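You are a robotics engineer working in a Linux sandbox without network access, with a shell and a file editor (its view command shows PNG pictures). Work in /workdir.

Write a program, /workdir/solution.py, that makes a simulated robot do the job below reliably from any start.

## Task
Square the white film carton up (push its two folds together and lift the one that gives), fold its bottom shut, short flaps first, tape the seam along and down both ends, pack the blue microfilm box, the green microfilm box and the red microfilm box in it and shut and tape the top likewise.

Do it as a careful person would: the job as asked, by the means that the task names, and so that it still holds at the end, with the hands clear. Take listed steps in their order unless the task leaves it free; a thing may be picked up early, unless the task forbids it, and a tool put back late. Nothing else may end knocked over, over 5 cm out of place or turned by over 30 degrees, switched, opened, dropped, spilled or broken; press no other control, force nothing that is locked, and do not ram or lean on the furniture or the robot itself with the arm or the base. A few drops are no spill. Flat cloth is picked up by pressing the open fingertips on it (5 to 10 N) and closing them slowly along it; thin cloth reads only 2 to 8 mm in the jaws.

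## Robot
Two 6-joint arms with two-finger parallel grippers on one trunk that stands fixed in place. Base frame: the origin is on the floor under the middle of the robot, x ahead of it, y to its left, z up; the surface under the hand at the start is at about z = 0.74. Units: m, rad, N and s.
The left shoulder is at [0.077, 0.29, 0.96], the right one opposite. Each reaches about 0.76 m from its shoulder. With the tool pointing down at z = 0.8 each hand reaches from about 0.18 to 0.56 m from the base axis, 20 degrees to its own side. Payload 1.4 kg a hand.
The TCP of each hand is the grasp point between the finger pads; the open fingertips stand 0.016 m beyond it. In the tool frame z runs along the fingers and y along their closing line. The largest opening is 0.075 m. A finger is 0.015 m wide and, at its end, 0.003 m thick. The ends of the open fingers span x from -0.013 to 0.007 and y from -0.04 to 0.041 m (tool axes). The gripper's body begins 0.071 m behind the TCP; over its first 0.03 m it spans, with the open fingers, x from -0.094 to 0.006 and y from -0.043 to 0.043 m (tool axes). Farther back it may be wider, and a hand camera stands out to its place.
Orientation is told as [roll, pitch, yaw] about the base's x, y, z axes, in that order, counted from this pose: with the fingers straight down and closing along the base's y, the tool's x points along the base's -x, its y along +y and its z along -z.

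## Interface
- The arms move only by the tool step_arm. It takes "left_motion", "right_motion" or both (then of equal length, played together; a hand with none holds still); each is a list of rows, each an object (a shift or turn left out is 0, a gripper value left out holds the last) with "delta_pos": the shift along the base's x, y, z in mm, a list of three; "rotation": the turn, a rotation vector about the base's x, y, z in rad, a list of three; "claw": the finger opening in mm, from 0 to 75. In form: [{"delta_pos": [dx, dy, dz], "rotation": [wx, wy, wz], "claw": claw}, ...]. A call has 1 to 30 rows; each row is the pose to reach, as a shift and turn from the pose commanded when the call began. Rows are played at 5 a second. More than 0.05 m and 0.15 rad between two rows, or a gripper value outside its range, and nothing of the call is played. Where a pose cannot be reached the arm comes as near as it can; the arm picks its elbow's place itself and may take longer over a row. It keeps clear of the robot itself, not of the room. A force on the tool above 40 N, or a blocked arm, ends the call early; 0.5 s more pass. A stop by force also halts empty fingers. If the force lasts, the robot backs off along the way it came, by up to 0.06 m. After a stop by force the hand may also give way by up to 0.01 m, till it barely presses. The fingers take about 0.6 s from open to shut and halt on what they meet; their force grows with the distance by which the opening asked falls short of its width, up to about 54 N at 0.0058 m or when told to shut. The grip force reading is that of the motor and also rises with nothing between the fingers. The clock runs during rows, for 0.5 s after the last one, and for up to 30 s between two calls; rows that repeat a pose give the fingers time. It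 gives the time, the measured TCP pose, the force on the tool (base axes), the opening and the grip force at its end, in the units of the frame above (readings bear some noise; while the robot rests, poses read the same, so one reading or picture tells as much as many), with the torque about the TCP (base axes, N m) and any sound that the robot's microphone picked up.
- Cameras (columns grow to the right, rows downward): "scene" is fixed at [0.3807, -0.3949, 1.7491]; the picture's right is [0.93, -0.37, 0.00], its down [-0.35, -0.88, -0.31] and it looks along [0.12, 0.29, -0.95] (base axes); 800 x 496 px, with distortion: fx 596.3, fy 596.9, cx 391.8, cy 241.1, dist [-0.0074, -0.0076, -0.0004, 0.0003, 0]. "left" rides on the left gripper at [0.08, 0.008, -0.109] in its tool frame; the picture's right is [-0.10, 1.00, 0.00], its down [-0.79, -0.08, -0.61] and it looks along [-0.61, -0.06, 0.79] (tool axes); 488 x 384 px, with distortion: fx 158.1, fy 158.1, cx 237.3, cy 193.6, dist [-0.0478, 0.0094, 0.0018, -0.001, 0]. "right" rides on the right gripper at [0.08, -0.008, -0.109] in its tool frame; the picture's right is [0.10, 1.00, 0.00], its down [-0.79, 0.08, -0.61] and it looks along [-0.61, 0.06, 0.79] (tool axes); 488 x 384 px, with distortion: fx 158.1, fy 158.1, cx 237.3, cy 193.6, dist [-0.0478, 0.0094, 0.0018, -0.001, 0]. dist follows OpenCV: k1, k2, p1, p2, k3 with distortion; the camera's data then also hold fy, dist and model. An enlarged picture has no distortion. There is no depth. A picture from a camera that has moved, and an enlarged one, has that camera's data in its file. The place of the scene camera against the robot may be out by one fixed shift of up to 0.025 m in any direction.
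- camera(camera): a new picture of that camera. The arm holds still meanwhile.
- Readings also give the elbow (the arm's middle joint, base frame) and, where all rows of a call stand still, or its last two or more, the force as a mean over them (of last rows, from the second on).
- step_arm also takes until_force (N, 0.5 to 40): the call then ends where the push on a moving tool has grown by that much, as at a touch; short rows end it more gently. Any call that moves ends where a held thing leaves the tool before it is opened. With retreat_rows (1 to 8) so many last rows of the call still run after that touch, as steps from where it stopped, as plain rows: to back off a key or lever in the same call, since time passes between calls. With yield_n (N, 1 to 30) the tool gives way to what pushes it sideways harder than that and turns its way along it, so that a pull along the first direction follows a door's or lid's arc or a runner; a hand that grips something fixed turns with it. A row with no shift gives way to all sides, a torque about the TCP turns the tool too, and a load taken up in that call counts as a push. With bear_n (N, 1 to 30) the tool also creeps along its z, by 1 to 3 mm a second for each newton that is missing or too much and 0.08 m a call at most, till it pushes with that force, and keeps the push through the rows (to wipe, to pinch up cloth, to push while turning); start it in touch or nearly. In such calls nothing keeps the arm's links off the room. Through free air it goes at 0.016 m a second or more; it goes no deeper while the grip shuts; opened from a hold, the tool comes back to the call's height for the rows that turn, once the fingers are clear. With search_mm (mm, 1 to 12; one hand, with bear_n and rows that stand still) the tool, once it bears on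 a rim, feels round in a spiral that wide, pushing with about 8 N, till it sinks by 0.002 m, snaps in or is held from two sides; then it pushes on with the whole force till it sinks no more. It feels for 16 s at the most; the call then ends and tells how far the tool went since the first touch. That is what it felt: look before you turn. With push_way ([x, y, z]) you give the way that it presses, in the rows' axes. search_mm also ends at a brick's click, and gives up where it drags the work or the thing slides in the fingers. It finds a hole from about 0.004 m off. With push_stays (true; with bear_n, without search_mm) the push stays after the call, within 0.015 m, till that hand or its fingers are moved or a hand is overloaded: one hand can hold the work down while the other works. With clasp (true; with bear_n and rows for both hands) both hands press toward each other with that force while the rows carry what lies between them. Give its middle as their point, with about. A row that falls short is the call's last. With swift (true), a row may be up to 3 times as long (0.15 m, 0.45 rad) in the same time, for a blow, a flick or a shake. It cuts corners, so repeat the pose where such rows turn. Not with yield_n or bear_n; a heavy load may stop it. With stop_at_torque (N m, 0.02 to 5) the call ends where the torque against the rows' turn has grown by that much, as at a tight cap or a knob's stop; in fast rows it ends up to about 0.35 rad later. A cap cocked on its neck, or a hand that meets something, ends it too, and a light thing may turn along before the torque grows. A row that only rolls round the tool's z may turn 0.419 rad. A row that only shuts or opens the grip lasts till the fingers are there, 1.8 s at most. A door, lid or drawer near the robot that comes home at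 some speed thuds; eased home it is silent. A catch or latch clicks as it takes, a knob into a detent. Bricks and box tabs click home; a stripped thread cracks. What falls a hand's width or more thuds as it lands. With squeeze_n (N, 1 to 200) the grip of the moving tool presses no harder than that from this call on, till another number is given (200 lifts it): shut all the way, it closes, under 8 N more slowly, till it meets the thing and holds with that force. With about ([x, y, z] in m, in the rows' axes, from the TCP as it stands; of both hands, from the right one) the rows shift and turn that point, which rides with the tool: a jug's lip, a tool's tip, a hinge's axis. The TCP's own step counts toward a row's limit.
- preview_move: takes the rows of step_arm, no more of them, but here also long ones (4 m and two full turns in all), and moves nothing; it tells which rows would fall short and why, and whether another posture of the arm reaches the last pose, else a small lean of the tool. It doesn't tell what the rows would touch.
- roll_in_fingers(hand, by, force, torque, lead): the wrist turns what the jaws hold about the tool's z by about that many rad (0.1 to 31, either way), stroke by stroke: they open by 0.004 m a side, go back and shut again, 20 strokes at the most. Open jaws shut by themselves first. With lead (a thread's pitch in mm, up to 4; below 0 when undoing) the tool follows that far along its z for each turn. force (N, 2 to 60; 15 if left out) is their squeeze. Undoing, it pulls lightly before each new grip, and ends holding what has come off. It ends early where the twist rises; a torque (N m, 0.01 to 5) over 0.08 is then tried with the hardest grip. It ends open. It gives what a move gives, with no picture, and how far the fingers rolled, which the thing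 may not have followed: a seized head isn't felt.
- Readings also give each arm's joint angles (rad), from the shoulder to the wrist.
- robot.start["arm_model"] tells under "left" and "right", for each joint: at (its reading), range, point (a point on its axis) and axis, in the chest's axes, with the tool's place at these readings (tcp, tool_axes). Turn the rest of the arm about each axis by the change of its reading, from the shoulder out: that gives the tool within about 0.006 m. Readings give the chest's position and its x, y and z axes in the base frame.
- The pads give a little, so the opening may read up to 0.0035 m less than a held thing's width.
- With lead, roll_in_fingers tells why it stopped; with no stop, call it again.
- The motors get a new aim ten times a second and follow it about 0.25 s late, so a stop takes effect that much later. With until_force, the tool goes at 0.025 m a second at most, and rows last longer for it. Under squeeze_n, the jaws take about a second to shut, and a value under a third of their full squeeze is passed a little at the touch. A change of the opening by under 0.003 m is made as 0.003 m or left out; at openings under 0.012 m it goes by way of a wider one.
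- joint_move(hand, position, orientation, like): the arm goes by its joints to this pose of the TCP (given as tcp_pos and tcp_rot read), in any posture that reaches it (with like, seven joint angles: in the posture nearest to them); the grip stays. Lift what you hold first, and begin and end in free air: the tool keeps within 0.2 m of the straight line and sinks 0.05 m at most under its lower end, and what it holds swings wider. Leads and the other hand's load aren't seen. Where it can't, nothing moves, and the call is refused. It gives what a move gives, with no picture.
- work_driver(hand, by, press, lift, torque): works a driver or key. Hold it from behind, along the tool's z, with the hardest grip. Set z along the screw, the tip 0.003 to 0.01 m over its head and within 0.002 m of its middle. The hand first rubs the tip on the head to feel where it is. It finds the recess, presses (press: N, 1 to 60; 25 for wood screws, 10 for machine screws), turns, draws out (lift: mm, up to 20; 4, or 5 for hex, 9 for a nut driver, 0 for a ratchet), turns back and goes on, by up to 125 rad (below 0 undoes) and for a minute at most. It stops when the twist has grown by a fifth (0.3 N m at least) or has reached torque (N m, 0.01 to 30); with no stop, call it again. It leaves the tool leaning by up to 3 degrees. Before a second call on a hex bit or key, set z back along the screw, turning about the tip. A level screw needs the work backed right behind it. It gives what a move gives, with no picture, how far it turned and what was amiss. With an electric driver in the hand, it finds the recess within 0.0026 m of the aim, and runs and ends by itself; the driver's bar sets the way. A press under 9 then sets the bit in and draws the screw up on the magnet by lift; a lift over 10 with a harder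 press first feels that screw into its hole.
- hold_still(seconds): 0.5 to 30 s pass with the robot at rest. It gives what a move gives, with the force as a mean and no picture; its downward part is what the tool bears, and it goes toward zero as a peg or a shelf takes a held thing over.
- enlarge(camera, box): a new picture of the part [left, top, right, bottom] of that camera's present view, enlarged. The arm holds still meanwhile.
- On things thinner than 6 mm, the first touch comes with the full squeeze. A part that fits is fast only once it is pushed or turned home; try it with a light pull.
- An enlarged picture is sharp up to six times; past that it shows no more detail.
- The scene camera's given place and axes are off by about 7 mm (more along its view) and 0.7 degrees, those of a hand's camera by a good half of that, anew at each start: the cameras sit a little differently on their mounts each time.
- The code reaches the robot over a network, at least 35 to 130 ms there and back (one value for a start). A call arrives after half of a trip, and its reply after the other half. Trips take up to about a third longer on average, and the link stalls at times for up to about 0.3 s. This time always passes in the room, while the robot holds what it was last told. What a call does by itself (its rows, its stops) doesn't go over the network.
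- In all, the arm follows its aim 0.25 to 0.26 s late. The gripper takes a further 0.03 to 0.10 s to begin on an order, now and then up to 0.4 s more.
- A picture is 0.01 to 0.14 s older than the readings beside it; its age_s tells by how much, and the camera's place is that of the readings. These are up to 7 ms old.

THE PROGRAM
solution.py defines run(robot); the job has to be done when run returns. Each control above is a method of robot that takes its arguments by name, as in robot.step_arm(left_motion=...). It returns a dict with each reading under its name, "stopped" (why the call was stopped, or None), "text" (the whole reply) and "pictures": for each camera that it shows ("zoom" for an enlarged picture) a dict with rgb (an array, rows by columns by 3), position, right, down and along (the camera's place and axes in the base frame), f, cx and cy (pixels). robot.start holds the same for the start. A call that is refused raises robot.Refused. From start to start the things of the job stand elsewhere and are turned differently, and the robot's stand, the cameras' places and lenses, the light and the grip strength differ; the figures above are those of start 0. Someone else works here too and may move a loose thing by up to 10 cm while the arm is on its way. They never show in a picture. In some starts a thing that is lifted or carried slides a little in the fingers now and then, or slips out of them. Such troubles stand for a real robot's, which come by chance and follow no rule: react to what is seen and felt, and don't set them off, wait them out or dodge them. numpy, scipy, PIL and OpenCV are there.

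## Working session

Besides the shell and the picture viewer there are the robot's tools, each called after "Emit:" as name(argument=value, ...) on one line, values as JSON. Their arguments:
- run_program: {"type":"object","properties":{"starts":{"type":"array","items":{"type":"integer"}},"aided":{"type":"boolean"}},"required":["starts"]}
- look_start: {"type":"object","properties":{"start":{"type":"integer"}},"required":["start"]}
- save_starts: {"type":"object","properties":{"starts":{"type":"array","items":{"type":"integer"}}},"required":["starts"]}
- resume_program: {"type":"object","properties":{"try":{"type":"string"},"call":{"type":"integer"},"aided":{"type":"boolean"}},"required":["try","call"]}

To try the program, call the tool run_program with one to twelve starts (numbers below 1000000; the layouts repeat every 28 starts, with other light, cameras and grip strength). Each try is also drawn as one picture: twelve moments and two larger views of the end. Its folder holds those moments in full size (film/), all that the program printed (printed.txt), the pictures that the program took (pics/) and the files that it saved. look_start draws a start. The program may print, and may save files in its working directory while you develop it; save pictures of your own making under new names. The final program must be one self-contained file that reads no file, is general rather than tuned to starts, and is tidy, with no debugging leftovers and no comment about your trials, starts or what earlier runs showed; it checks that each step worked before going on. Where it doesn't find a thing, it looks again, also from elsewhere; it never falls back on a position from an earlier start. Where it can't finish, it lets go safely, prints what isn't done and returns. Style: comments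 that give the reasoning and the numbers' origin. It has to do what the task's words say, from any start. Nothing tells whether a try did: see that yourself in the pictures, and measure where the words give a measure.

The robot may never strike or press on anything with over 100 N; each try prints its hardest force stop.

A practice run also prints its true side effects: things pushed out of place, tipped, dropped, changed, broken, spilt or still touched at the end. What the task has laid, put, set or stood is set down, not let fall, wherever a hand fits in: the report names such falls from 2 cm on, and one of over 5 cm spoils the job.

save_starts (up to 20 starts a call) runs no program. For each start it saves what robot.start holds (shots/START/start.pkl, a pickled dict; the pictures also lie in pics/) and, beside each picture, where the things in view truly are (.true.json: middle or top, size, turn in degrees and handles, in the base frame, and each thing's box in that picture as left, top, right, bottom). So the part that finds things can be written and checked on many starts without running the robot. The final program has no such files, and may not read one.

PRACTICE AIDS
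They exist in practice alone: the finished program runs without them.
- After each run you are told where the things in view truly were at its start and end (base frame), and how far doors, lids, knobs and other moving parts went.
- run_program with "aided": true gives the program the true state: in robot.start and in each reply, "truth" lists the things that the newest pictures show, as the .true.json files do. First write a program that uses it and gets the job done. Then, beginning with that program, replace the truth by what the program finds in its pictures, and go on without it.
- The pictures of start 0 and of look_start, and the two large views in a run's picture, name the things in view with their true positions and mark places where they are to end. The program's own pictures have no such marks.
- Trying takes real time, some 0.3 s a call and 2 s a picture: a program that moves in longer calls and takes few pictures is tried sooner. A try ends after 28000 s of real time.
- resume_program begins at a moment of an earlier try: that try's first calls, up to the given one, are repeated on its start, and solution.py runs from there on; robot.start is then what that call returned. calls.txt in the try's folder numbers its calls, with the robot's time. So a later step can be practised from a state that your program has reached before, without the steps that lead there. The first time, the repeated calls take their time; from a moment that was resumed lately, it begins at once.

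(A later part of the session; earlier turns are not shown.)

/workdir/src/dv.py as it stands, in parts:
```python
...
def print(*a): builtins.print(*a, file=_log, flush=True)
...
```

```bash
cd /workdir; ls; ls p src; wc -l p/* src/*; cat mk.sh lg.sh
```

```text
__pycache__
dev.py
e1.py
e10.py
e11.py
e12.py
e13.py
e14.py
e15.py
e2.py
e3.py
e4.py
e5.py
e6.py
e7.py
e8.py
e9.py
lg.sh
mk.sh
mks.py
p
pics
runs
sh.py
shots
solution.py
src
start0
t1.py
t2.py
t3.py
t4.py
v
p:
00_geo.py
10_arm.py
20_hands.py

src:
bot.py
cam.py
dv.py
hit.py
kin.py
quiet.py
s.py
s6.py
t.py
   94 p/00_geo.py
  148 p/10_arm.py
  125 p/20_hands.py
   81 src/bot.py
   21 src/cam.py
   49 src/dv.py
   43 src/hit.py
   51 src/kin.py
    4 src/quiet.py
    1 src/s.py
    1 src/s6.py
   10 src/t.py
  628 total
cd /workdir; cat p/00_geo.py p/10_arm.py p/20_hands.py src/s.py src/dv.py "$@" > solution.py; python3 -m py_compile solution.py
d=$(ls -dt /workdir/runs/* | head -1); cat $(find $d -name log.txt)
```

```bash
cd /workdir; cat p/00_geo.py p/10_arm.py p/20_hands.py
```

```text
import math
import cv2
import numpy as np
from scipy.spatial.transform import Rotation

EX, EY, EZ = np.eye(3)
DOWN = np.diag([-1.0, 1.0, -1.0])          # tool axes at roll = pitch = yaw = 0
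HANDS = ("left", "right")
SIDE = {"left": 1.0, "right": -1.0}        # sign of y on each hand's own side
OTHER = {"left": "right", "right": "left"}
TIP = np.array([0.0, 0.0, 0.016])          # fingertips in the tool frame
rad = np.radians


class Failed(Exception):
    """A step that did not work."""


# ---------------------------------------------------------------- geometry

def unit(v):
    v = np.asarray(v, float)
    return v / np.linalg.norm(v)


def rot(axis, angle):
    return cv2.Rodrigues(unit(axis) * angle)[0]


def rotvec(R):
    return Rotation.from_matrix(R).as_rotvec()


def pose(p, R=np.eye(3)):
    T = np.eye(4)
    T[:3, :3], T[:3, 3] = R, p
    return T


def inv(T):
    return pose(-T[:3, :3].T @ T[:3, 3], T[:3, :3].T)


def app(T, points):
    return np.asarray(points, float) @ T[:3, :3].T + T[:3, 3]


def axes(z, x):
    """The rotation whose z is as given and whose x is as near to the given one as can be."""
    z = unit(z)
    x = unit(np.asarray(x, float) - z * np.dot(x, z))
    return np.column_stack([x, np.cross(z, x), z])


def tip_pose(p, R, tip=TIP):
    """The tool pose that brings the tool's point `tip` to p."""
    return pose(np.asarray(p, float) - R @ np.asarray(tip, float), R)


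def moved(T, shift):
    return pose(T[:3, 3] + shift, T[:3, :3])


def raised(T, height):
    return moved(T, EZ * height)


def backed(T, distance):
    return moved(T, -T[:3, 2] * distance)


def between(A, B, f):
    turn = rotvec(B[:3, :3] @ A[:3, :3].T)
    return pose(A[:3, 3] + f * (B[:3, 3] - A[:3, 3]), cv2.Rodrigues(turn * f)[0] @ A[:3, :3])


def apart(A, B):
    """Distance and angle between two poses."""
    cosine = (np.trace(A[:3, :3].T @ B[:3, :3]) - 1) / 2
    return np.linalg.norm(A[:3, 3] - B[:3, 3]), math.acos(min(1.0, max(-1.0, cosine)))


def wrap(angle, period=2 * np.pi):
    return (angle + period / 2) % period - period / 2


def flat_pose(x, y, yaw, z=0.0):
    return pose([x, y, z], rot(EZ, yaw))


def yaw_of(T):
    return math.atan2(T[1, 0], T[0, 0])


# ---------------------------------------------------------------- the arms

JOINTS = [0, 1, 3, 4, 5, 6]                # of the seven readings the third is a fixed dummy


class Arm:
    """Kinematics from robot.start: a yaw joint, three parallel pitch joints, a wrist yaw and a roll."""

    def __init__(self, start, hand):
        model = start["arm_model"][hand]
        chest = pose(start["chest position"], np.array(start["chest axes"]).T)
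        self.at = np.array(model["at"])[JOINTS]
        self.axis = np.array([unit(chest[:3, :3] @ model["axis"][i]) for i in JOINTS])
        self.point = app(chest, np.array(model["point"])[JOINTS])
        self.lo, self.hi = np.array(model["range"])[JOINTS].T
        tool = np.array(model["tool_axes"])
        self.tool = chest @ pose(model["tcp"], axes(tool[2], tool[0]))
        # The last two axes meet in the wrist point, which is fixed in the tool and lies in the arm's plane.
        self.point[4] += self.axis[4] * np.dot(self.point[5] - self.point[4], self.axis[4])
        self.wrist = app(inv(self.tool), self.point[4])
        self.heading = math.atan2(*(self.point[3] - self.point[0])[1::-1])
        plane = (self.point - self.point[0]) @ rot(EZ, self.heading)
        self.shoulder = plane[1, [0, 2]]
        links = np.diff(plane[1:5, [0, 2]], axis=0)
        self.length, self.slope = np.hypot(*links.T), np.arctan2(links[:, 1], links[:, 0])
        self.sense = -np.sign(self.axis[1:4] @ rot(EZ, self.heading)[:, 1])

    def chain(self, q):
        """The tool's pose and the joints' places."""
        T, points = np.eye(4), []
        for axis, point, turn in zip(self.axis, self.point, q - self.at):
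            points.append(T[:3, :3] @ point + T[:3, 3])
            R = cv2.Rodrigues(axis * turn)[0]
            T = T @ pose(point - R @ point, R)
        return T @ self.tool, np.array(points)

    def fk(self, q):
        return self.chain(q)[0]

    def ik(self, T, margin=0.02):
        """The joint angles for a tool pose, or None if any comes nearer to its stop than margin."""
        wrist = app(T, self.wrist) - self.point[0]
        heading = math.atan2(wrist[1], wrist[0])
        along = T[:3, 2] @ rot(EZ, heading)
        pitch = math.atan2(along[2], along[0])
        r = math.hypot(wrist[0], wrist[1]) - self.shoulder[0] - self.length[2] * math.cos(pitch)
        h = wrist[2] - self.shoulder[1] - self.length[2] * math.sin(pitch)
        a, b = self.length[:2]
        cosine = (r * r + h * h - a * a - b * b) / (2 * a * b)
        if abs(cosine) > 0.985:            # a straight elbow has no stiffness along the arm to plan on
            return None
        bend = math.acos(cosine)
        upper = math.atan2(h, r) + math.atan2(b * math.sin(bend), a + b * cosine)
        change = wrap(np.array([upper, upper - bend, pitch]) - self.slope)
        q = self.at.copy()
        q[0] += wrap(heading - self.heading) * np.sign(self.axis[0, 2])
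        q[1:4] += self.sense * wrap(np.diff(change, prepend=0.0))
        if np.any(q[:4] < self.lo[:4] + margin) or np.any(q[:4] > self.hi[:4] - margin):
            return None
        # What is left of the orientation is a turn about the fifth axis and then one about the sixth.
        rest = self.tool[:3, :3] @ self.fk(q)[:3, :3].T @ T[:3, :3] @ self.tool[:3, :3].T
        five, six = self.axis[4:]
        turn = math.atan2(np.dot(np.cross(six, rest @ six), five), np.dot(six, rest @ six))
        rest = rot(five, -turn) @ rest
        q[4] += turn
        q[5] = wrap(q[5] + math.atan2(np.dot(np.cross(five, rest @ five), six), np.dot(five, rest @ five)))
        return q if np.all(q > self.lo + margin) and np.all(q < self.hi - margin) else None

    def balls(self, q, on_tool):
        """The arm and what rides on its tool, as rows of x, y, z, radius."""
        T, joint = self.chain(q)
        links = [np.c_[np.linspace(joint[i], joint[i + 1], n), np.full(n, radius)]
                 for i, n, radius in ((3, 3, 0.04), (2, 8, 0.04), (1, 7, 0.045))]
        return np.vstack([np.c_[app(T, on_tool[:, :3]), on_tool[:, 3]]] + links)


def gripper_balls(opening):
    """The gripper in its own frame, as the hand and scene cameras show it: wedge-shaped fingers, flat on
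    the +x side and slanted on the other, then the rail, the motor, the wrist and the camera on its stalk."""
    balls = []
    for z in (0.016, 0.006, -0.005, -0.018, -0.032, -0.046, -0.06):
        slant = np.interp(-z, [-0.016, 0.03, 0.06], [-0.006, -0.045, -0.095])
        thick = np.interp(-z, [-0.016, 0.009, 0.065], [0.003, 0.007, 0.026])
        for x in np.linspace(slant, 0.007, int((0.007 - slant) / 0.022) + 2):
            balls += [(x, s * (opening / 2 + t), z, 0.0) for s in (-1, 1) for t in (0.0, thick)]
    balls += [(x, y, -0.081, 0.012) for x in np.linspace(-0.085, -0.005, 5) for y in np.linspace(-0.033, 0.033, 4)]
    balls += [(-0.044, 0, z, 0.032) for z in (-0.11, -0.135, -0.167)]
    balls += [(x, 0, -0.122, 0.01) for x in (0.0, 0.02, 0.04, 0.06)] + [(0.087, 0, -0.12, 0.02)]
    return np.array(balls)


class Room:
    """Obstacles as boxes, each a pose and its half sizes."""

    def __init__(self, boxes):
        self.names = list(boxes)
        self.R = np.array([T[:3, :3] for T, _ in boxes.values()])
        self.middle = np.array([T[:3, 3] for T, _ in boxes.values()])
        self.half = np.array([half for _, half in boxes.values()], float)

    def gaps(self, balls):
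        """How far each box is from the nearest ball."""
        d = np.abs((balls[None, :, :3] - self.middle[:, None]) @ self.R) - self.half[:, None]
        return (np.linalg.norm(np.maximum(d, 0), axis=2) + np.minimum(d.max(2), 0) - balls[:, 3]).min(1)


def ball_gap(a, b):
    return (np.linalg.norm(a[:, None, :3] - b[None, :, :3], axis=2) - a[:, 3:] - b[:, 3]).min()


def find_way(start, goal, free, lo, hi):
    """Joint angles leading from start to goal through free postures: straight if that is free, else by
    two trees grown toward each other (RRT-connect), and then with its corners cut."""
    def clear(a, b):
        n = int(np.abs(b - a).max() / 0.04) + 1
        order = sorted(range(1, n + 1), key=lambda i: -(i & -i))      # coarse to fine, to fail early
        return all(free(a + (b - a) * i / n) for i in order)

    def grow(tree, target):
        i = int(np.argmin(np.linalg.norm(np.array([path[-1] for path in tree]) - target, axis=1)))
        step = target - tree[i][-1]
        q = tree[i][-1] + step * min(1.0, 0.35 / max(np.abs(step).max(), 1e-9))
        if not clear(tree[i][-1], q):
            return None
        tree.append(tree[i] + [q])
        return q

    if clear(start, goal):
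        return [start, goal]
    dice = np.random.default_rng(0)
    trees = [[start]], [[goal]]
    for k in range(1500):
        one, other = trees[k % 2], trees[1 - k % 2]
        around = start + (goal - start) * dice.random()
        q = grow(one, np.clip(around + dice.normal(0, 0.4 + k / 600, 6), lo, hi))
        met = q
        while met is not None:
            met = grow(other, q)
            if met is not None and np.allclose(met, q):
                way = trees[0][-1] + trees[1][-1][-2::-1]
                for _ in range(40):
                    i, j = sorted(dice.integers(0, len(way), 2))
                    if j > i + 1 and clear(way[i], way[j]):
                        way = way[:i + 1] + way[j:]
                return way
    return None


# ---------------------------------------------------------------- moving

class Hands:
    """Both arms: what they were last told, where they are, and moves along lines or round obstacles."""

    def __init__(self, robot):
        self.robot = robot
        self.reply = robot.start
        self.arm = {h: Arm(robot.start, h) for h in HANDS}
        self.aim = {h: self.at(h) for h in HANDS}
        self.load = {h: np.zeros((0, 4)) for h in HANDS}       # balls of what is carried, in the tool frame
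        self.boxes = {}                                         # the obstacles

    def at(self, hand):
        turn = Rotation.from_euler("xyz", self.reply[hand + "_tcp_rot"]).as_matrix()
        return pose(self.reply[hand + "_tcp_pos"], turn @ DOWN)

    def joints(self, hand):
        return np.array(self.reply[hand + "_joint angles"])[JOINTS]

    def width(self, hand):
        return self.reply[hand + "_width"]

    def lag(self, hand):
        """How far the tool is from its aim: with these soft joints the best measure of a push."""
        return self.at(hand)[:3, 3] - self.aim[hand][:3, 3]

    def shape(self, hand, opening=None):
        return np.vstack([gripper_balls(self.width(hand) if opening is None else opening), self.load[hand]])

    def wait(self, seconds):
        while seconds > 0:
            self.reply = self.robot.hold_still(seconds=min(30, max(0.5, seconds)))
            seconds -= 30

    def line(self, left=None, right=None, step=0.03, turn=0.1, claw=None, rest=0, **options):
        """Straight moves through one pose or a list of them for each hand, by step and turn a row, with
        `rest` still rows at the end. claw gives openings in m. False if the robot ended the move early."""
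        claw = claw or {}
        ways = {h: [self.aim[h]] + (T if isinstance(T, list) else [T])
                for h, T in zip(HANDS, (left, right)) if T is not None}
        count = max([len(w) for w in ways.values()] + [2])
        ways.update({h: [self.aim[h]] * count for h in claw if h not in ways})
        rows = {h: [] for h in ways}
        for k in range(count - 1):
            n = max(1, math.ceil(max(max(np.divide(apart(w[k], w[k + 1]), (step, turn))) for w in ways.values())))
            for h, w in ways.items():
                rows[h] += [between(w[k], w[k + 1], (i + 1) / n) for i in range(n)]
        rows = {h: r + r[-1:] * rest for h, r in rows.items()}
        for first in range(0, len(next(iter(rows.values()))), 30):
            motion = {}
            for h, r in rows.items():
                aim = self.aim[h]
                motion[h + "_motion"] = [
                    {"delta_pos": (1e3 * (T[:3, 3] - aim[:3, 3])).tolist(),
                     "rotation": rotvec(T[:3, :3] @ aim[:3, :3].T).tolist(),
                     **({"claw": 1e3 * claw[h]} if h in claw else {})} for T in r[first:first + 30]]
            self.reply = self.robot.step_arm(**motion, **options)
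            if self.reply["stopped"] or "out of reach" in self.reply["text"]:
                for h in rows:             # after a stop the robot counts on from where the tool is
                    self.aim[h] = self.at(h)
                return False
            for h, r in rows.items():
                self.aim[h] = r[first:first + 30][-1]
        return True

    def go(self, *poses, **options):
        if not self.line(*poses, **options):
            raise Failed("a move was cut short: " + (self.reply["stopped"] or "out of reach"))

    def move(self, hand, poses, claw=None, **options):
        self.go(**{hand: poses}, claw=None if claw is None else {hand: claw}, **options)

    def jaws(self, hand, opening, **options):
        self.go(claw={hand: opening}, rest=2, **options)

    def room(self, ignore=()):
        return Room({name: box for name, box in self.boxes.items() if not name.startswith(tuple(ignore))})

    def clearance(self, hand, poses, opening=None, ignore=(), margin=0.05):
        """The least gap to the obstacles over these poses; -1 if one of them is out of reach."""
        room, shape, least = self.room(ignore), self.shape(hand, opening), 1.0
        joints = [self.arm[hand].ik(T, margin) for T in poses]
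        if any(q is None for q in joints):
            return -1.0
        for q in joints:
            least = min(least, room.gaps(self.arm[hand].balls(q, shape)).min())
        return least

    def travel(self, hand, goal, claw=None, ignore=(), margin=0.03, upright=None, step=0.04):
        """Bring one hand to a pose, round the obstacles and the other arm."""
        arm, other = self.arm[hand], OTHER[hand]
        start, end = arm.ik(self.aim[hand], 0.0), arm.ik(goal, 0.0)
        if end is None:
            raise Failed("a pose is out of the %s arm's reach" % hand)
        start = self.joints(hand) if start is None else start
        room = self.room(ignore)
        shape = np.vstack([self.shape(hand), gripper_balls(claw)]) if claw is not None else self.shape(hand)
        fellow = self.arm[other].balls(self.joints(other), gripper_balls(self.width(other)))[::2]

        def gaps(q):
            balls = arm.balls(q, shape)
            return np.append(room.gaps(balls), ball_gap(balls[::2], fellow) - ARM_GAP)

        # What is nearer than the margin at either end may be passed as near as that, but only near that end.
        ends = [(q, np.minimum(gaps(q), margin) - 0.003) for q in (start, end)]

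        def free(q):
            need = np.min([least + 0.06 * np.abs(q - there).max() for there, least in ends], axis=0)
            return (np.all(gaps(q) > np.minimum(need, margin - 0.003))
                    and (upright is None or upright(arm.fk(q))))

        way = find_way(start, end, free, np.maximum(arm.lo + 0.05, [-1.6, -1, 0.3, -2, 0, -3]), arm.hi - 0.05)
        if way is None:
            raise Failed("no free way for the %s arm" % hand)
        poses = []
        for a, b in zip(way, way[1:]):
            n = int(max(np.abs(b - a).max() / 0.09, apart(arm.fk(a), arm.fk(b))[0] / (0.8 * step))) + 1
            poses += [arm.fk(a + (b - a) * (i + 1) / n) for i in range(n)] + [arm.fk(b)]
        self.move(hand, poses[:-1], claw, step=step + 0.008, turn=0.145)


ARM_GAP = 0.03
```

```bash
cd /workdir; cat src/dv.py; cat dev.py; cat sh.py; cat src/cam.py
```

```text
np.set_printoptions(precision=3, suppress=True, linewidth=220)
import builtins
_log = open('log.txt', 'w')
def print(*a): builtins.print(*a, file=_log, flush=True)
def carton_boxes(C, flaps={}):
    """C: frame at the middle of the tube; x = u (length), y = v (to the top), z = front -> back."""
    B = {}
    for n, out, half, hh, along in (('f', -EZ, 0.085, 0.058, 0.12), ('b', EZ, 0.085, 0.058, 0.12), ('l', -EX, 0.12, 0.0545, 0.085), ('r', EX, 0.12, 0.0545, 0.085)):
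        side = np.cross(EY, out)
        B['c'+n] = (C @ pose(out * (half + 0.00175), np.column_stack([side, EY, out])), np.array([along, hh, 0.00175]))
        for e, sg in (('B', -1), ('T', 1)):
            a = np.radians(flaps.get(n + e, 0)); d = sg * EY * np.cos(a) - out * np.sin(a); nn = out * np.cos(a) + sg * EY * np.sin(a)
            B['c'+n + e] = (C @ pose(out * half + sg * EY * hh + d * 0.0425 + nn * 0.00175, np.column_stack([np.cross(d, nn), d, nn])), np.array([along, 0.0425, 0.00175]))
    return B
class Dev(Hands):
    def __init__(s, robot):
        if 'arm_model' not in robot.start: robot.start.update(START)
        super().__init__(robot); s.truth = {}
        s.boxes = {'table': (pose([0.7, 0, 0.69]), [0.53, 1, 0.05]), 'chest': (pose([0.0, 0, 0.7]), [0.11, 0.2, 0.2])}
    def look(s, cam='scene'):
        r = s.robot.camera(camera=cam)
        for t in r.get('truth', []): s.truth[t['name'].replace('white film ', '')] = t
        s.seen = [t['name'].replace('white film ', '') for t in r.get('truth', [])]
    def F(b, tag, cams=('scene', 'left', 'right')):
        seen = set()
        for c in cams: b.look(c); seen |= set(b.seen)
        o = tag
        for n in sorted(seen):
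            t = b.truth[n]
            if 'now' in t and abs(t['now']) > 2.5 and n not in ('carton back wall', 'carton right wall'): o += ' %s=%.1f' % (n.split()[1][:2] + n.split()[2][0], t['now'])
            elif 'gun' in n: o += ' gun %s y%.0f t%.0f' % (t['centre'], t['yaw'], t['tilt'])
            elif not any(k in n for k in ('carton', 'box', 'leaflet')): o += ' NEW %s' % t
        t = b.truth.get('carton')
        if t: o += ' C %s y%.0f t%.0f' % (t['centre'], t['yaw'], t['tilt'])
        print(o, 't=%.1f' % b.reply['time_s'], *[(b.lag(h) * 1e3).round() for h in HANDS], *[l for l in b.reply['text'].split('\n') if 'sound' in l or 'heard' in l])
    def line(s, *a, **k):
        ok = super().line(*a, **k)
        if not ok: print('STOP', s.reply['stopped'], [l[-110:] for l in s.reply['text'].split('\n') if 'reach' in l])
        return ok
    def tube(s):
        T = s.truth; f = np.array(T['carton']['centre']); k = np.array(T['carton back wall']['centre']); y = rad(T['carton']['yaw'])
        u = np.array([np.cos(y), np.sin(y), 0]); return pose((f + k) / 2, axes(k - f - u * ((k - f) @ u), u))
    def world(s):
        T = s.truth
        fl = {n.split()[1][0] + n.split()[2][0].upper(): t['now'] for n, t in T.items() if 'flap' in n}
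        s.boxes.update(carton_boxes(s.tube(), fl))
        for n, t in T.items():
            if 'box' in n: s.boxes[n] = (flat_pose(*t['centre'][:2], rad(t['yaw']), 0.789), [0.049, 0.02, 0.049])
            if 'gun' in n: s.boxes['gun'] = (flat_pose(*t['centre'][:2], rad(t['yaw']), 0.769), [0.154, 0.063, 0.029])
import json,pickle,glob,os,sys,time,itertools
from PIL import Image
for f in ['p/00_geo','p/10_arm','src/cam']: exec(open(f'/workdir/{f}.py').read())
np.set_printoptions(precision=3, suppress=True, linewidth=220)
def loadpic(path):
    path=path.replace('.png','')
    p=json.load(open(path+'.json')); p['rgb']=np.array(Image.open(path+'.png').convert('RGB')); return p
def start(s): return pickle.load(open(f'/workdir/shots/{s}/start.pkl','rb'))
def last(n=0): return sorted(glob.glob('/workdir/runs/*'),key=os.path.getmtime)[-1-n]
def mont(ims,out,cols=3,w=None,labels=None):
    ims=[np.array(Image.open(i).convert('RGB')) if isinstance(i,str) else i for i in ims]
    w=w or ims[0].shape[1]
    ims=[cv2.resize(i,(w,int(i.shape[0]*w/i.shape[1])),interpolation=cv2.INTER_AREA if w<i.shape[1] else cv2.INTER_CUBIC) for i in ims]
    h=max(i.shape[0] for i in ims); R=(len(ims)+cols-1)//cols
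    W=np.zeros((R*h,cols*w,3),np.uint8)
    for k,i in enumerate(ims):
        if i.ndim==2: i=np.dstack([i]*3)
        i=i.copy()
        if labels: cv2.putText(i,str(labels[k]),(3,14),0,0.5,(255,255,0),1)
        W[k//cols*h:k//cols*h+i.shape[0],k%cols*w:k%cols*w+w]=i
    Image.fromarray(W).save('/workdir/v/'+out,quality=90)
S6=start(6); A={h:Arm(S6,h) for h in HANDS}
_s=open('/workdir/src/dv.py').read(); exec(_s[_s.index('def carton_boxes'):_s.index('class Dev')])
# usage: sh.py [-r run] [-c cols] [-w width] [-b l,t,r,b] items...   item: call number, or glob word such as scene
import os
if os.path.exists('/workdir/v/a.jpg'): os.remove('/workdir/v/a.jpg')
exec(open('/workdir/dev.py').read())
import argparse
p=argparse.ArgumentParser(); p.add_argument('-r'); p.add_argument('-c',type=int,default=2); p.add_argument('-w',type=int,default=600); p.add_argument('-b'); p.add_argument('-n',type=int); p.add_argument('items',nargs='*')
a=p.parse_args()
d=glob.glob('/workdir/runs/%03d_*'%int(a.r))[0] if a.r else last()
F=[]
key=lambda f:int(os.path.basename(f).split('_')[0])
for i in a.items:
    if i.isdigit(): F+=glob.glob(d+'/pics/%03d_*.png'%int(i))
    elif i=='film': F+=sorted(glob.glob(d+'/film/*.png'))
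    else: F+=[f for f in sorted(glob.glob(d+'/pics/*%s*.png'%i),key=key) if key(f)]
if a.n: F=F[-a.n:]
ims=[]
for f in F:
    im=np.array(Image.open(f).convert('RGB'))
    if a.b and ('scene' in f or 'film' in f):
        l,t,r,b=map(int,a.b.split(',')); im=im[t:b,l:r]
    ims.append(im)
mont(ims,'a.jpg',a.c,a.w,[os.path.basename(f)[:-4] for f in F]); print(d,len(F))
class Cam:
    def __init__(s, p):
        s.rgb = p['rgb']; s.pos = np.array(p['position'], float)
        U, _, V = np.linalg.svd(np.array([p['right'], p['down'], p['along']], float).T)
        s.R = U @ V
        s.K = np.array([[p['f'], 0, p['cx']], [0, p.get('fy', p['f']), p['cy']], [0, 0, 1.0]])
        s.dist = np.array(p.get('dist', np.zeros(5)), float)
    def px(s, P):
        c = (np.asarray(P, float) - s.pos) @ s.R
        x, y = c[..., 0] / c[..., 2], c[..., 1] / c[..., 2]
        k1, k2, p1, p2, _ = s.dist; r = x * x + y * y; g = 1 + k1 * r + k2 * r * r
        return np.stack([s.K[0, 0] * (x * g + 2 * p1 * x * y + p2 * (r + 2 * x * x)) + s.K[0, 2],
                         s.K[1, 1] * (y * g + p1 * (r + 2 * y * y) + 2 * p2 * x * y) + s.K[1, 2]], -1)
    def ray(s, uv):
        uv = np.asarray(uv, float)
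        n = cv2.undistortPointsIter(uv.reshape(-1, 1, 2), s.K, s.dist, None, None, (3, 20, 1e-6)).reshape(-1, 2)
        d = np.c_[n, np.ones(len(n))] @ s.R.T
        return (d / np.linalg.norm(d, axis=1, keepdims=True)).reshape(uv.shape[:-1] + (3,))
    def on_z(s, uv, z):
        d = s.ray(uv)
        return s.pos + d * ((z - s.pos[2]) / d[..., 2:3])
```

```bash
cd /workdir; echo ------; cat e15.py; echo ------; cat t4.py; ls runs | tail -5
```

```text
------
def run(robot):
    b=Dev(robot); b.F('start'); b.world()
    b.travel('left',pose([0.3,0.25,1.02],axes([0.4,-0.4,-0.7],[-1,0,0])))
    T=b.truth
    k=np.array(T['carton back wall']['centre']); y=np.radians(T['carton']['yaw']); u=np.array([np.cos(y),np.sin(y),0]); w=np.cross(EZ,u)
    H=k+EZ*0.058
    def G(d,bk=0,m=0):
        a=np.radians(d); e=EZ*np.cos(a)-w*np.sin(a); a+=np.radians(m); e2=EZ*np.cos(a)-w*np.sin(a); g=np.radians(35)
        return backed(pose(H+e*0.068+u*0.03,axes(-e2*np.cos(g)-u*np.sin(g),u)),bk)
    print([b.arm['right'].ik(T) is not None for T in (G(0,0.045,25),G(0,0,10),G(2,0,8),G(10),G(60))])
    b.travel('right',G(0,0.045,25),0.04); b.line(right=G(0,0,10),step=0.01); b.line(right=G(2,0,8),claw={'right':0},rest=3); b.F('grip')
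    cur=2
    for d in (10,20,30,45,60):
        b.line(right=[G(x) for x in np.linspace(cur,d,3)[1:]] if d>10 else G(d)); cur=d; b.F('to %d'%d)
------
exec(open('dev.py').read())
def grasp(al,flip,xg=-0.08):
    z=EX*np.cos(al)-EZ*np.sin(al); x=flip*(EX*np.sin(al)+EZ*np.cos(al))
    return pose([xg-0.141,0.033,0],axes(z,x))
def gun(p,t,phi):
    x=-EZ*np.cos(phi)-t*np.sin(phi); return pose(p,axes(np.cross(EZ,t),x))
res=[]
for th in range(0,360,15):
  t=np.array([np.cos(rad(th)),np.sin(rad(th)),0])
  for al in (30,45,60,75,90,105,120,135):
    for flip in (1,-1):
      G=grasp(rad(al),flip); ok=[]
      for x in (0.33,0.42,0.51):
        for y in (-0.25,-0.15,-0.05,0.05):
          good=True
          for top in (0.945,0.86):
            c=np.array([x,y,top])
            st=[(c-t*0.136-EZ*0.05,(-15,-25)),(c-t*0.136+EZ*0.012,(-10,)),(c-t*0.12+EZ*0.0125,(10,25)),(c+EZ*0.0125,(15,30,45,60)),(c+t*0.136+EZ*0.012,(70,85)),(c+t*0.136-EZ*0.06,(90,)),(c+t*0.136-EZ*0.06,(72,))]
            for p,ph in st:
              if not any(A['right'].ik(gun(p,t,rad(f))@G,0.05) is not None for f in ph): good=False; break
            if not good: break
          if good: ok.append((x,y))
      if ok: print(th,al,flip,len(ok),ok if len(ok)<7 else '')
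024_start27
025_start27
026_start27
027_start27
028_start27
```

```bash
cd /workdir; cat e11.py; echo -----; cat e13.py; echo -----; cat e14.py; cat shots/27/pics/000_scene.true.json | python3 -c "
import json,sys
d=json.load(sys.stdin)
for t in (d if isinstance(d,list) else d.get('things',d)): print(t)
"
```

```text
def up(T,z): return pose(T[:3,3]+EZ*z,T[:3,:3])
def clasp_pose(C, side, at, pitch0, gapw, beta=np.radians(58)):
    z = -side * EX * np.sin(beta) + pitch0 * np.cos(beta)
    return C @ tip_pose(side * EX * (0.1235 + gapw) + at, tool_R(z, pitch0), (-0.005, 0, 0.016))
def frame(b):
    b.look(); t=b.truth['carton']; y=np.radians(t['yaw']); c=np.array(t['centre']); c[2]=0.74
    u=np.array([np.cos(y),np.sin(y),0]); return c,u,np.cross(EZ,u),y
def opening(b):
    robot=b.robot
    b.swing(left=pose([0.25,0.35,1.02],DOWN),right=pose([0.25,-0.45,1.02],DOWN),claw={'left':0,'right':0})
    c,u,v,y=frame(b); Y=rot(EZ,y+np.pi/2)
    RL=Y@rot(EY,-0.5)@tool_R(-EZ,EY)
    RR=lambda t: Y@rot(EX,t)@rot(EY,-0.4)@DOWN
    TL=lambda a,z: tip_pose(c+u*0.0+v*a+EZ*z,RL); TR=lambda p,t: tip_pose(p,RR(t),(0,0.003,0.016))
    pr=c+u*0.293
    b.swing(left=TL(-0.11,0.15),right=TR(pr+EZ*0.14,0.25))
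    b.go(left=TL(-0.11,0.025),right=TR(pr+u*0.01+EZ*0.03,0.25))
    b.go(left=TL(-0.11,0.0),right=TR(pr+u*0.01-EZ*0.008,0.25),step=0.004)
    zl=app(b.at('left'),[0,0,0.016])[2]-0.74; zr=app(b.at('right'),[0,0.003,0.016])[2]-0.74; print('touch',zl-0.0112,zr)
    b.go(left=[TL(-0.11,zl+0.01),TL(-0.165,zl+0.01),TL(-0.165,zl-0.004)],step=0.01)
    b.go(left=TL(-0.134,zl-0.004),step=0.004)
    b.go(left=TL(-0.132,zl-0.02),right=TR(pr+u*0.01+EZ*(zr+0.002),0.25),step=0.004); b.rep(); b.state()
    c,u,v,y=frame(b); hinge=c+u*0.12+EZ*0.003
    def arc(d,r=None):
        a=np.radians(d); r=r or np.interp(d,[0,60],[0.155,0.155]); o=np.interp(d,[0,20],[-zr,0.004])
        return TR(hinge+r*(u*np.cos(a)+EZ*np.sin(a))+o*(u*np.sin(a)-EZ*np.cos(a)),np.interp(d,[0,50,90,170],[0.25,0.6,0.7,0.4]))
    b.go(right=arc(0),step=0.004)
    b.go(right=[arc(d) for d in np.arange(2,20,2)]); b.state()
    b.go(right=[arc(d) for d in np.arange(20,136,5)]); b.r=robot.hold_still(seconds=25); b.state('over')
    b.go(right=[arc(d) for d in np.arange(130,74,-5)]); b.go(right=arc(65,0.2)); b.state('off')
    T=b.cmd['left'].copy(); T[:3,3]+=EZ*0.04-v*0.02; b.go(left=T); b.go(left=pose(T[:3,3]-v*0.03+EZ*0.06,T[:3,:3])); b.state('free')
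def stand(b):
    robot=b.robot
    c,u,v,y=frame(b)
    C=pose(c+EZ*0.0885,np.column_stack([u,v,EZ]))
    p0=np.radians(10); d=EY*np.cos(p0)-EZ*np.sin(p0); at=EZ*0.035
    H=lambda C,g: dict(left=clasp_pose(C,-1,at,d,g),right=clasp_pose(C,1,at,d,g))
    b.swing(left=pose([0.28,0.1,1.0],tool_R([0.45,-0.45,-0.77],[-1,0.6,0])))
    b.swing(**{h:up(T,0.09) for h,T in H(C,0.05).items()},claw={'left':50,'right':50})
    b.go(**H(C,0.04)); b.go(**H(C,0.0),step=0.01)
    b.go(**H(C,-0.026),step=0.004); b.rep(); b.state()
    def Ct(f):
        a=f*np.pi/2; R=rot(EZ,-np.pi/2+(y+np.pi/2)*(1-f))@rot(EX,-a)
        p=c+(np.array([0.45,-0.08,0.74])-c)*f
        return pose(p+EZ*(0.143*np.sin(a)+0.0885*np.cos(a)+0.012*min(1,f*10)),R)
    for f0,f1 in ((0,0.2),(0.2,0.4),(0.4,0.7),(0.7,1)):
        L=[H(Ct(f),-0.026) for f in np.linspace(f0,f1,8)[1:]]
        b.go(left=[x['left'] for x in L],right=[x['right'] for x in L]); b.state()
    b.go(**H(up(Ct(1),-0.005),-0.026),step=0.005); b.rep()
    b.go(**H(up(Ct(1),-0.009),0.0),step=0.005);b.go(**H(up(Ct(1),-0.009),0.03),step=0.01); b.state()
def run(robot):
    b=Bot(robot); opening(b); stand(b)
-----
def up(T,z): return pose(T[:3,3]+EZ*z,T[:3,:3])
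def frame(b):
    b.look(); t=b.truth['carton']; y=np.radians(t['yaw']); c=np.array(t['centre']); c[2]=0.74
    u=np.array([np.cos(y),np.sin(y),0]); return c,u,np.cross(EZ,u),y
def stand(b):
    c,u,v,y=frame(b)
    def Ct(f):
        a=f*np.pi/2; R=rot(EZ,-np.pi/2+(y+np.pi/2)*(1-f))@rot(EX,-a)
        p=c+(np.array([0.41,-0.08,0.74])-c)*f
        return pose(p+EZ*(0.143*np.sin(a)+0.0885*np.cos(a)),R)
    def G(f,back=0,mis=None):
        m=np.radians(np.interp(f,[0,0.3,0.7,1],[15,0,0,-5])); g=np.radians(22)
        d=EY*np.cos(m)-EZ*np.sin(m); z=d*np.cos(g)-EX*np.sin(g)
        m=m if mis is None else mis
        return Ct(f)@pose(np.array([0,-0.058,0.08675])-(EY*np.cos(m)-EZ*np.sin(m))*0.065-z*back,tool_R(z,EX))
    b.swing(left=pose([0.28,0.2,1.0],tool_R([0.45,-0.1,-0.77],[-1,0,0])))
    b.go(right=up(b.cmd['right'],0.12))
    b.swing(right=up(G(0,0.045,0),0.05),claw={'right':40}); b.go(right=G(0,0.045,0)); b.go(right=G(0,0,0),step=0.01); b.rep(); b.look('right')
    b.go(right=up(G(0,0,0),0.006),claw={'right':12}); b.go(right=G(0),claw={'right':0},hold=3); b.rep(); b.state()
    for f0,f1 in ((0,0.3),(0.3,0.7),(0.7,1)):
        b.go(right=[up(G(f),0.012*min(1,f*5,(1-f)*5+0.3)) for f in np.linspace(f0,f1,8)[1:]]); b.rep(hands=['right']); b.state()
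    b.go(right=up(G(1),-0.004),step=0.004); b.rep(); b.state()
def flaps(b):
    b.look(); T=b.truth; print({k:(t['centre'],t.get('yaw'),t.get('tilt')) for k,t in T.items() if 'wall' in k or k=='carton'})
    l=np.array(T['carton left wall']['centre']); r=np.array(T['carton right wall']['centre']); m=(l+r)/2; u=unit(r-l)
    H=m-u*0.12+EZ*0.0545
    def arc(d):
        a=np.radians(d); t=np.radians(np.interp(d,[0,90,140],[45,20,5]))
        return tip_pose(H+0.065*(u*np.sin(a)+EZ*np.cos(a))+0.005*(EZ*np.sin(a)-u*np.cos(a)),tool_R(u*np.sin(t)-EZ*np.cos(t),-u),(-0.004,0,0.016))
    b.swing(left=arc(-25)); cur=-25
    def sweep(d):
        nonlocal cur
        b.go(left=[arc(x) for x in np.linspace(cur,d,int(abs(d-cur)/10)+2)[1:]]); cur=d
    def F(tag):
        b.look(); b2=b.seen; b.look('left'); o=tag
        for n in sorted(set(b2+b.seen)):
            t=b.truth[n]
            if 'now' in t and abs(t['now'])>2.5 and n not in ('carton back wall','carton right wall'): o+=' %s=%.1f'%(n.split()[1][:2]+n.split()[2][0],t['now'])
        print(o,b.truth['carton']['centre'],b.truth['carton']['yaw'],b.r['time_s'],((b.at('left')-b.cmd['left'])[:3,3]*1e3).round())
    for d,t in ((45,10),(90,0),(90,15),(110,15),(130,1),(130,15)):
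        sweep(d)
        if t: b.r=b.robot.hold_still(seconds=t)
        F('bent %d %d'%(d,t)); sweep(max(-20,d-85)); F('   off')
    b.r=b.robot.hold_still(seconds=30); F('30 s later')
def run(robot):
    b=Bot(robot,START); stand(b); flaps(b)
-----
def up(T,z): return pose(T[:3,3]+EZ*z,T[:3,:3])
def back(T,d): return pose(T[:3,3]-T[:3,2]*d,T[:3,:3])
def F(b,tag,cams=('scene','left','right')):
    seen=set()
    for c in cams: b.look(c); seen|=set(b.seen)
    o=tag
    for n in sorted(seen):
        t=b.truth[n]
        if 'now' in t and abs(t['now'])>2.5 and n not in ('carton back wall','carton right wall'): o+=' %s=%.1f'%(n.split()[1][:2]+n.split()[2][0],t['now'])
    t=b.truth['carton']; print(o,t['centre'],t['yaw'],t['tilt'],b.r['time_s'],*[((b.at(h)-b.cmd[h])[:3,3]*1e3).round() for h in HANDS])
def run(robot):
    b=Bot(robot,START)
    b.go(claw={'right':25},hold=3); b.go(right=pose(b.cmd['right'][:3,3]+[-0.01,-0.03,0.045],rot(EY,-0.35)@rot(EX,0.2)@b.cmd['right'][:3,:3]))
    b.swing(right=pose([0.35,-0.33,1.08],tool_R([0.3,0.6,-0.7],[0,-1,0])),claw={'right':25})
    b.look(); T=b.truth
    l=np.array(T['carton left wall']['centre']); r=np.array(T['carton right wall']['centre']); m=(l+r)/2; U=unit(r-l)
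    def arc(d,s):
        u=-s*U; H=m-u*0.12+EZ*0.0545
        a=np.radians(d); t=np.radians(np.interp(d,[0,60,90,140],[58,50,40,22]))
        return tip_pose(H+0.06*(u*np.sin(a)+EZ*np.cos(a))+0.005*(EZ*np.sin(a)-u*np.cos(a)),tool_R(u*np.sin(t)-EZ*np.cos(t),-u),(-0.004,0,0.016))
    b.swing(left=arc(-25,-1),right=arc(-25,1),claw={'left':0,'right':0}); cur=-25
    def sweep(d):
        nonlocal cur
        D=np.linspace(cur,d,int(abs(d-cur)/10)+2)[1:]
        b.go(left=[arc(x,-1) for x in D],right=[arc(x,1) for x in D]); cur=d
    for d,t in ((20,0),(45,0),(90,0),(90,15),(110,1),(110,15),(130,1),(130,15)):
        sweep(d)
        if t: b.r=b.robot.hold_still(seconds=t)
        F(b,'bent %d %d'%(d,t)); sweep(max(-20,d-70)); F(b,'   off')
    b.r=b.robot.hold_still(seconds=30); F(b,'30 s later')
{'name': 'white film carton', 'centre': [0.47, -0.134, 0.742], 'size': [0.24, 0.116, 0.004], 'yaw': -98.0, 'tilt': 0, 'foot_top_z': [0.74, 0.743]}
{'name': 'blue microfilm box', 'centre': [0.436, 0.24, 0.789], 'size': [0.098, 0.04, 0.098], 'yaw': 102.0, 'tilt': 0, 'foot_top_z': [0.74, 0.838], 'box': [319, 147, 371, 204]}
{'name': 'white film carton inside', 'top': [0.419, -0.126, 0.828], 'size': [0.228, 0.158], 'yaw': -98.0}
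{'name': 'green microfilm box', 'centre': [0.547, 0.079, 0.789], 'size': [0.098, 0.04, 0.098], 'yaw': 19.0, 'tilt': 0, 'foot_top_z': [0.74, 0.838], 'box': [416, 168, 460, 230]}
{'name': 'red microfilm box', 'centre': [0.672, 0.229, 0.789], 'size': [0.098, 0.04, 0.098], 'yaw': 69.0, 'tilt': 0, 'foot_top_z': [0.74, 0.838], 'box': [418, 78, 455, 143]}
{'name': 'white film carton left bottom flap', 'centre': [0.379, -0.085, 0.749], 'handles': [[0.34, -0.108, 0.75]], 'moves': 'turns', 'axis': [-0.14, -0.99, 0.03], 'pivot': [0.421, -0.091, 0.749], 'now': 0.0, 'shut_open': [90.0, 0.0], 'box': [387, 292, 466, 347]}
{'name': 'white film carton front bottom flap', 'centre': [0.37, -0.12, 0.742], 'handles': [[0.341, -0.076, 0.742]], 'moves': 'turns', 'axis': [0.14, 0.99, 0.0], 'pivot': [0.413, -0.126, 0.742], 'now': 0.0, 'shut_open': [90.0, 0.0], 'box': [385, 294, 466, 395]}
{'name': 'white film carton back bottom flap', 'centre': [0.346, -0.288, 0.752], 'handles': [[0.307, -0.322, 0.752]], 'moves': 'turns', 'axis': [-0.14, -0.99, 0.0], 'pivot': [0.389, -0.294, 0.752], 'now': 0.0, 'shut_open': [90.0, 0.0], 'box': [434, 344, 533, 473]}
{'name': 'white film carton left wall', 'centre': [0.475, -0.099, 0.749], 'moves': 'turns', 'axis': [-0.99, 0.14, 0.0], 'pivot': [0.463, -0.183, 0.75], 'now': 2.0, 'shut_open': [90.0, 0.0], 'box': [434, 244, 512, 341]}
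{'name': 'white film carton back wall', 'centre': [0.447, -0.302, 0.752], 'moves': 'turns', 'axis': [-0.99, 0.14, 0.0], 'pivot': [0.43, -0.421, 0.75], 'now': 178.0, 'shut_open': [90.0, 0.0], 'box': [465, 311, 583, 449]}
{'name': 'white film carton left top flap', 'centre': [0.572, -0.112, 0.749], 'handles': [[0.606, -0.117, 0.749]], 'moves': 'turns', 'axis': [0.14, 0.99, -0.03], 'pivot': [0.529, -0.106, 0.749], 'now': 0.0, 'shut_open': [90.0, 0.0], 'box': [466, 224, 544, 311]}
{'name': 'white film carton front top flap', 'centre': [0.571, -0.148, 0.742], 'handles': [[0.605, -0.152, 0.742]], 'moves': 'turns', 'axis': [-0.14, -0.99, 0.0], 'pivot': [0.528, -0.142, 0.742], 'now': 0.0, 'shut_open': [90.0, 0.0], 'box': [499, 224, 547, 312]}
{'name': 'white film carton back top flap', 'centre': [0.547, -0.316, 0.752], 'handles': [[0.582, -0.321, 0.752]], 'moves': 'turns', 'axis': [0.14, 0.99, 0.0], 'pivot': [0.504, -0.31, 0.752], 'now': 0.0, 'shut_open': [90.0, 0.0], 'box': [514, 290, 617, 414]}
```

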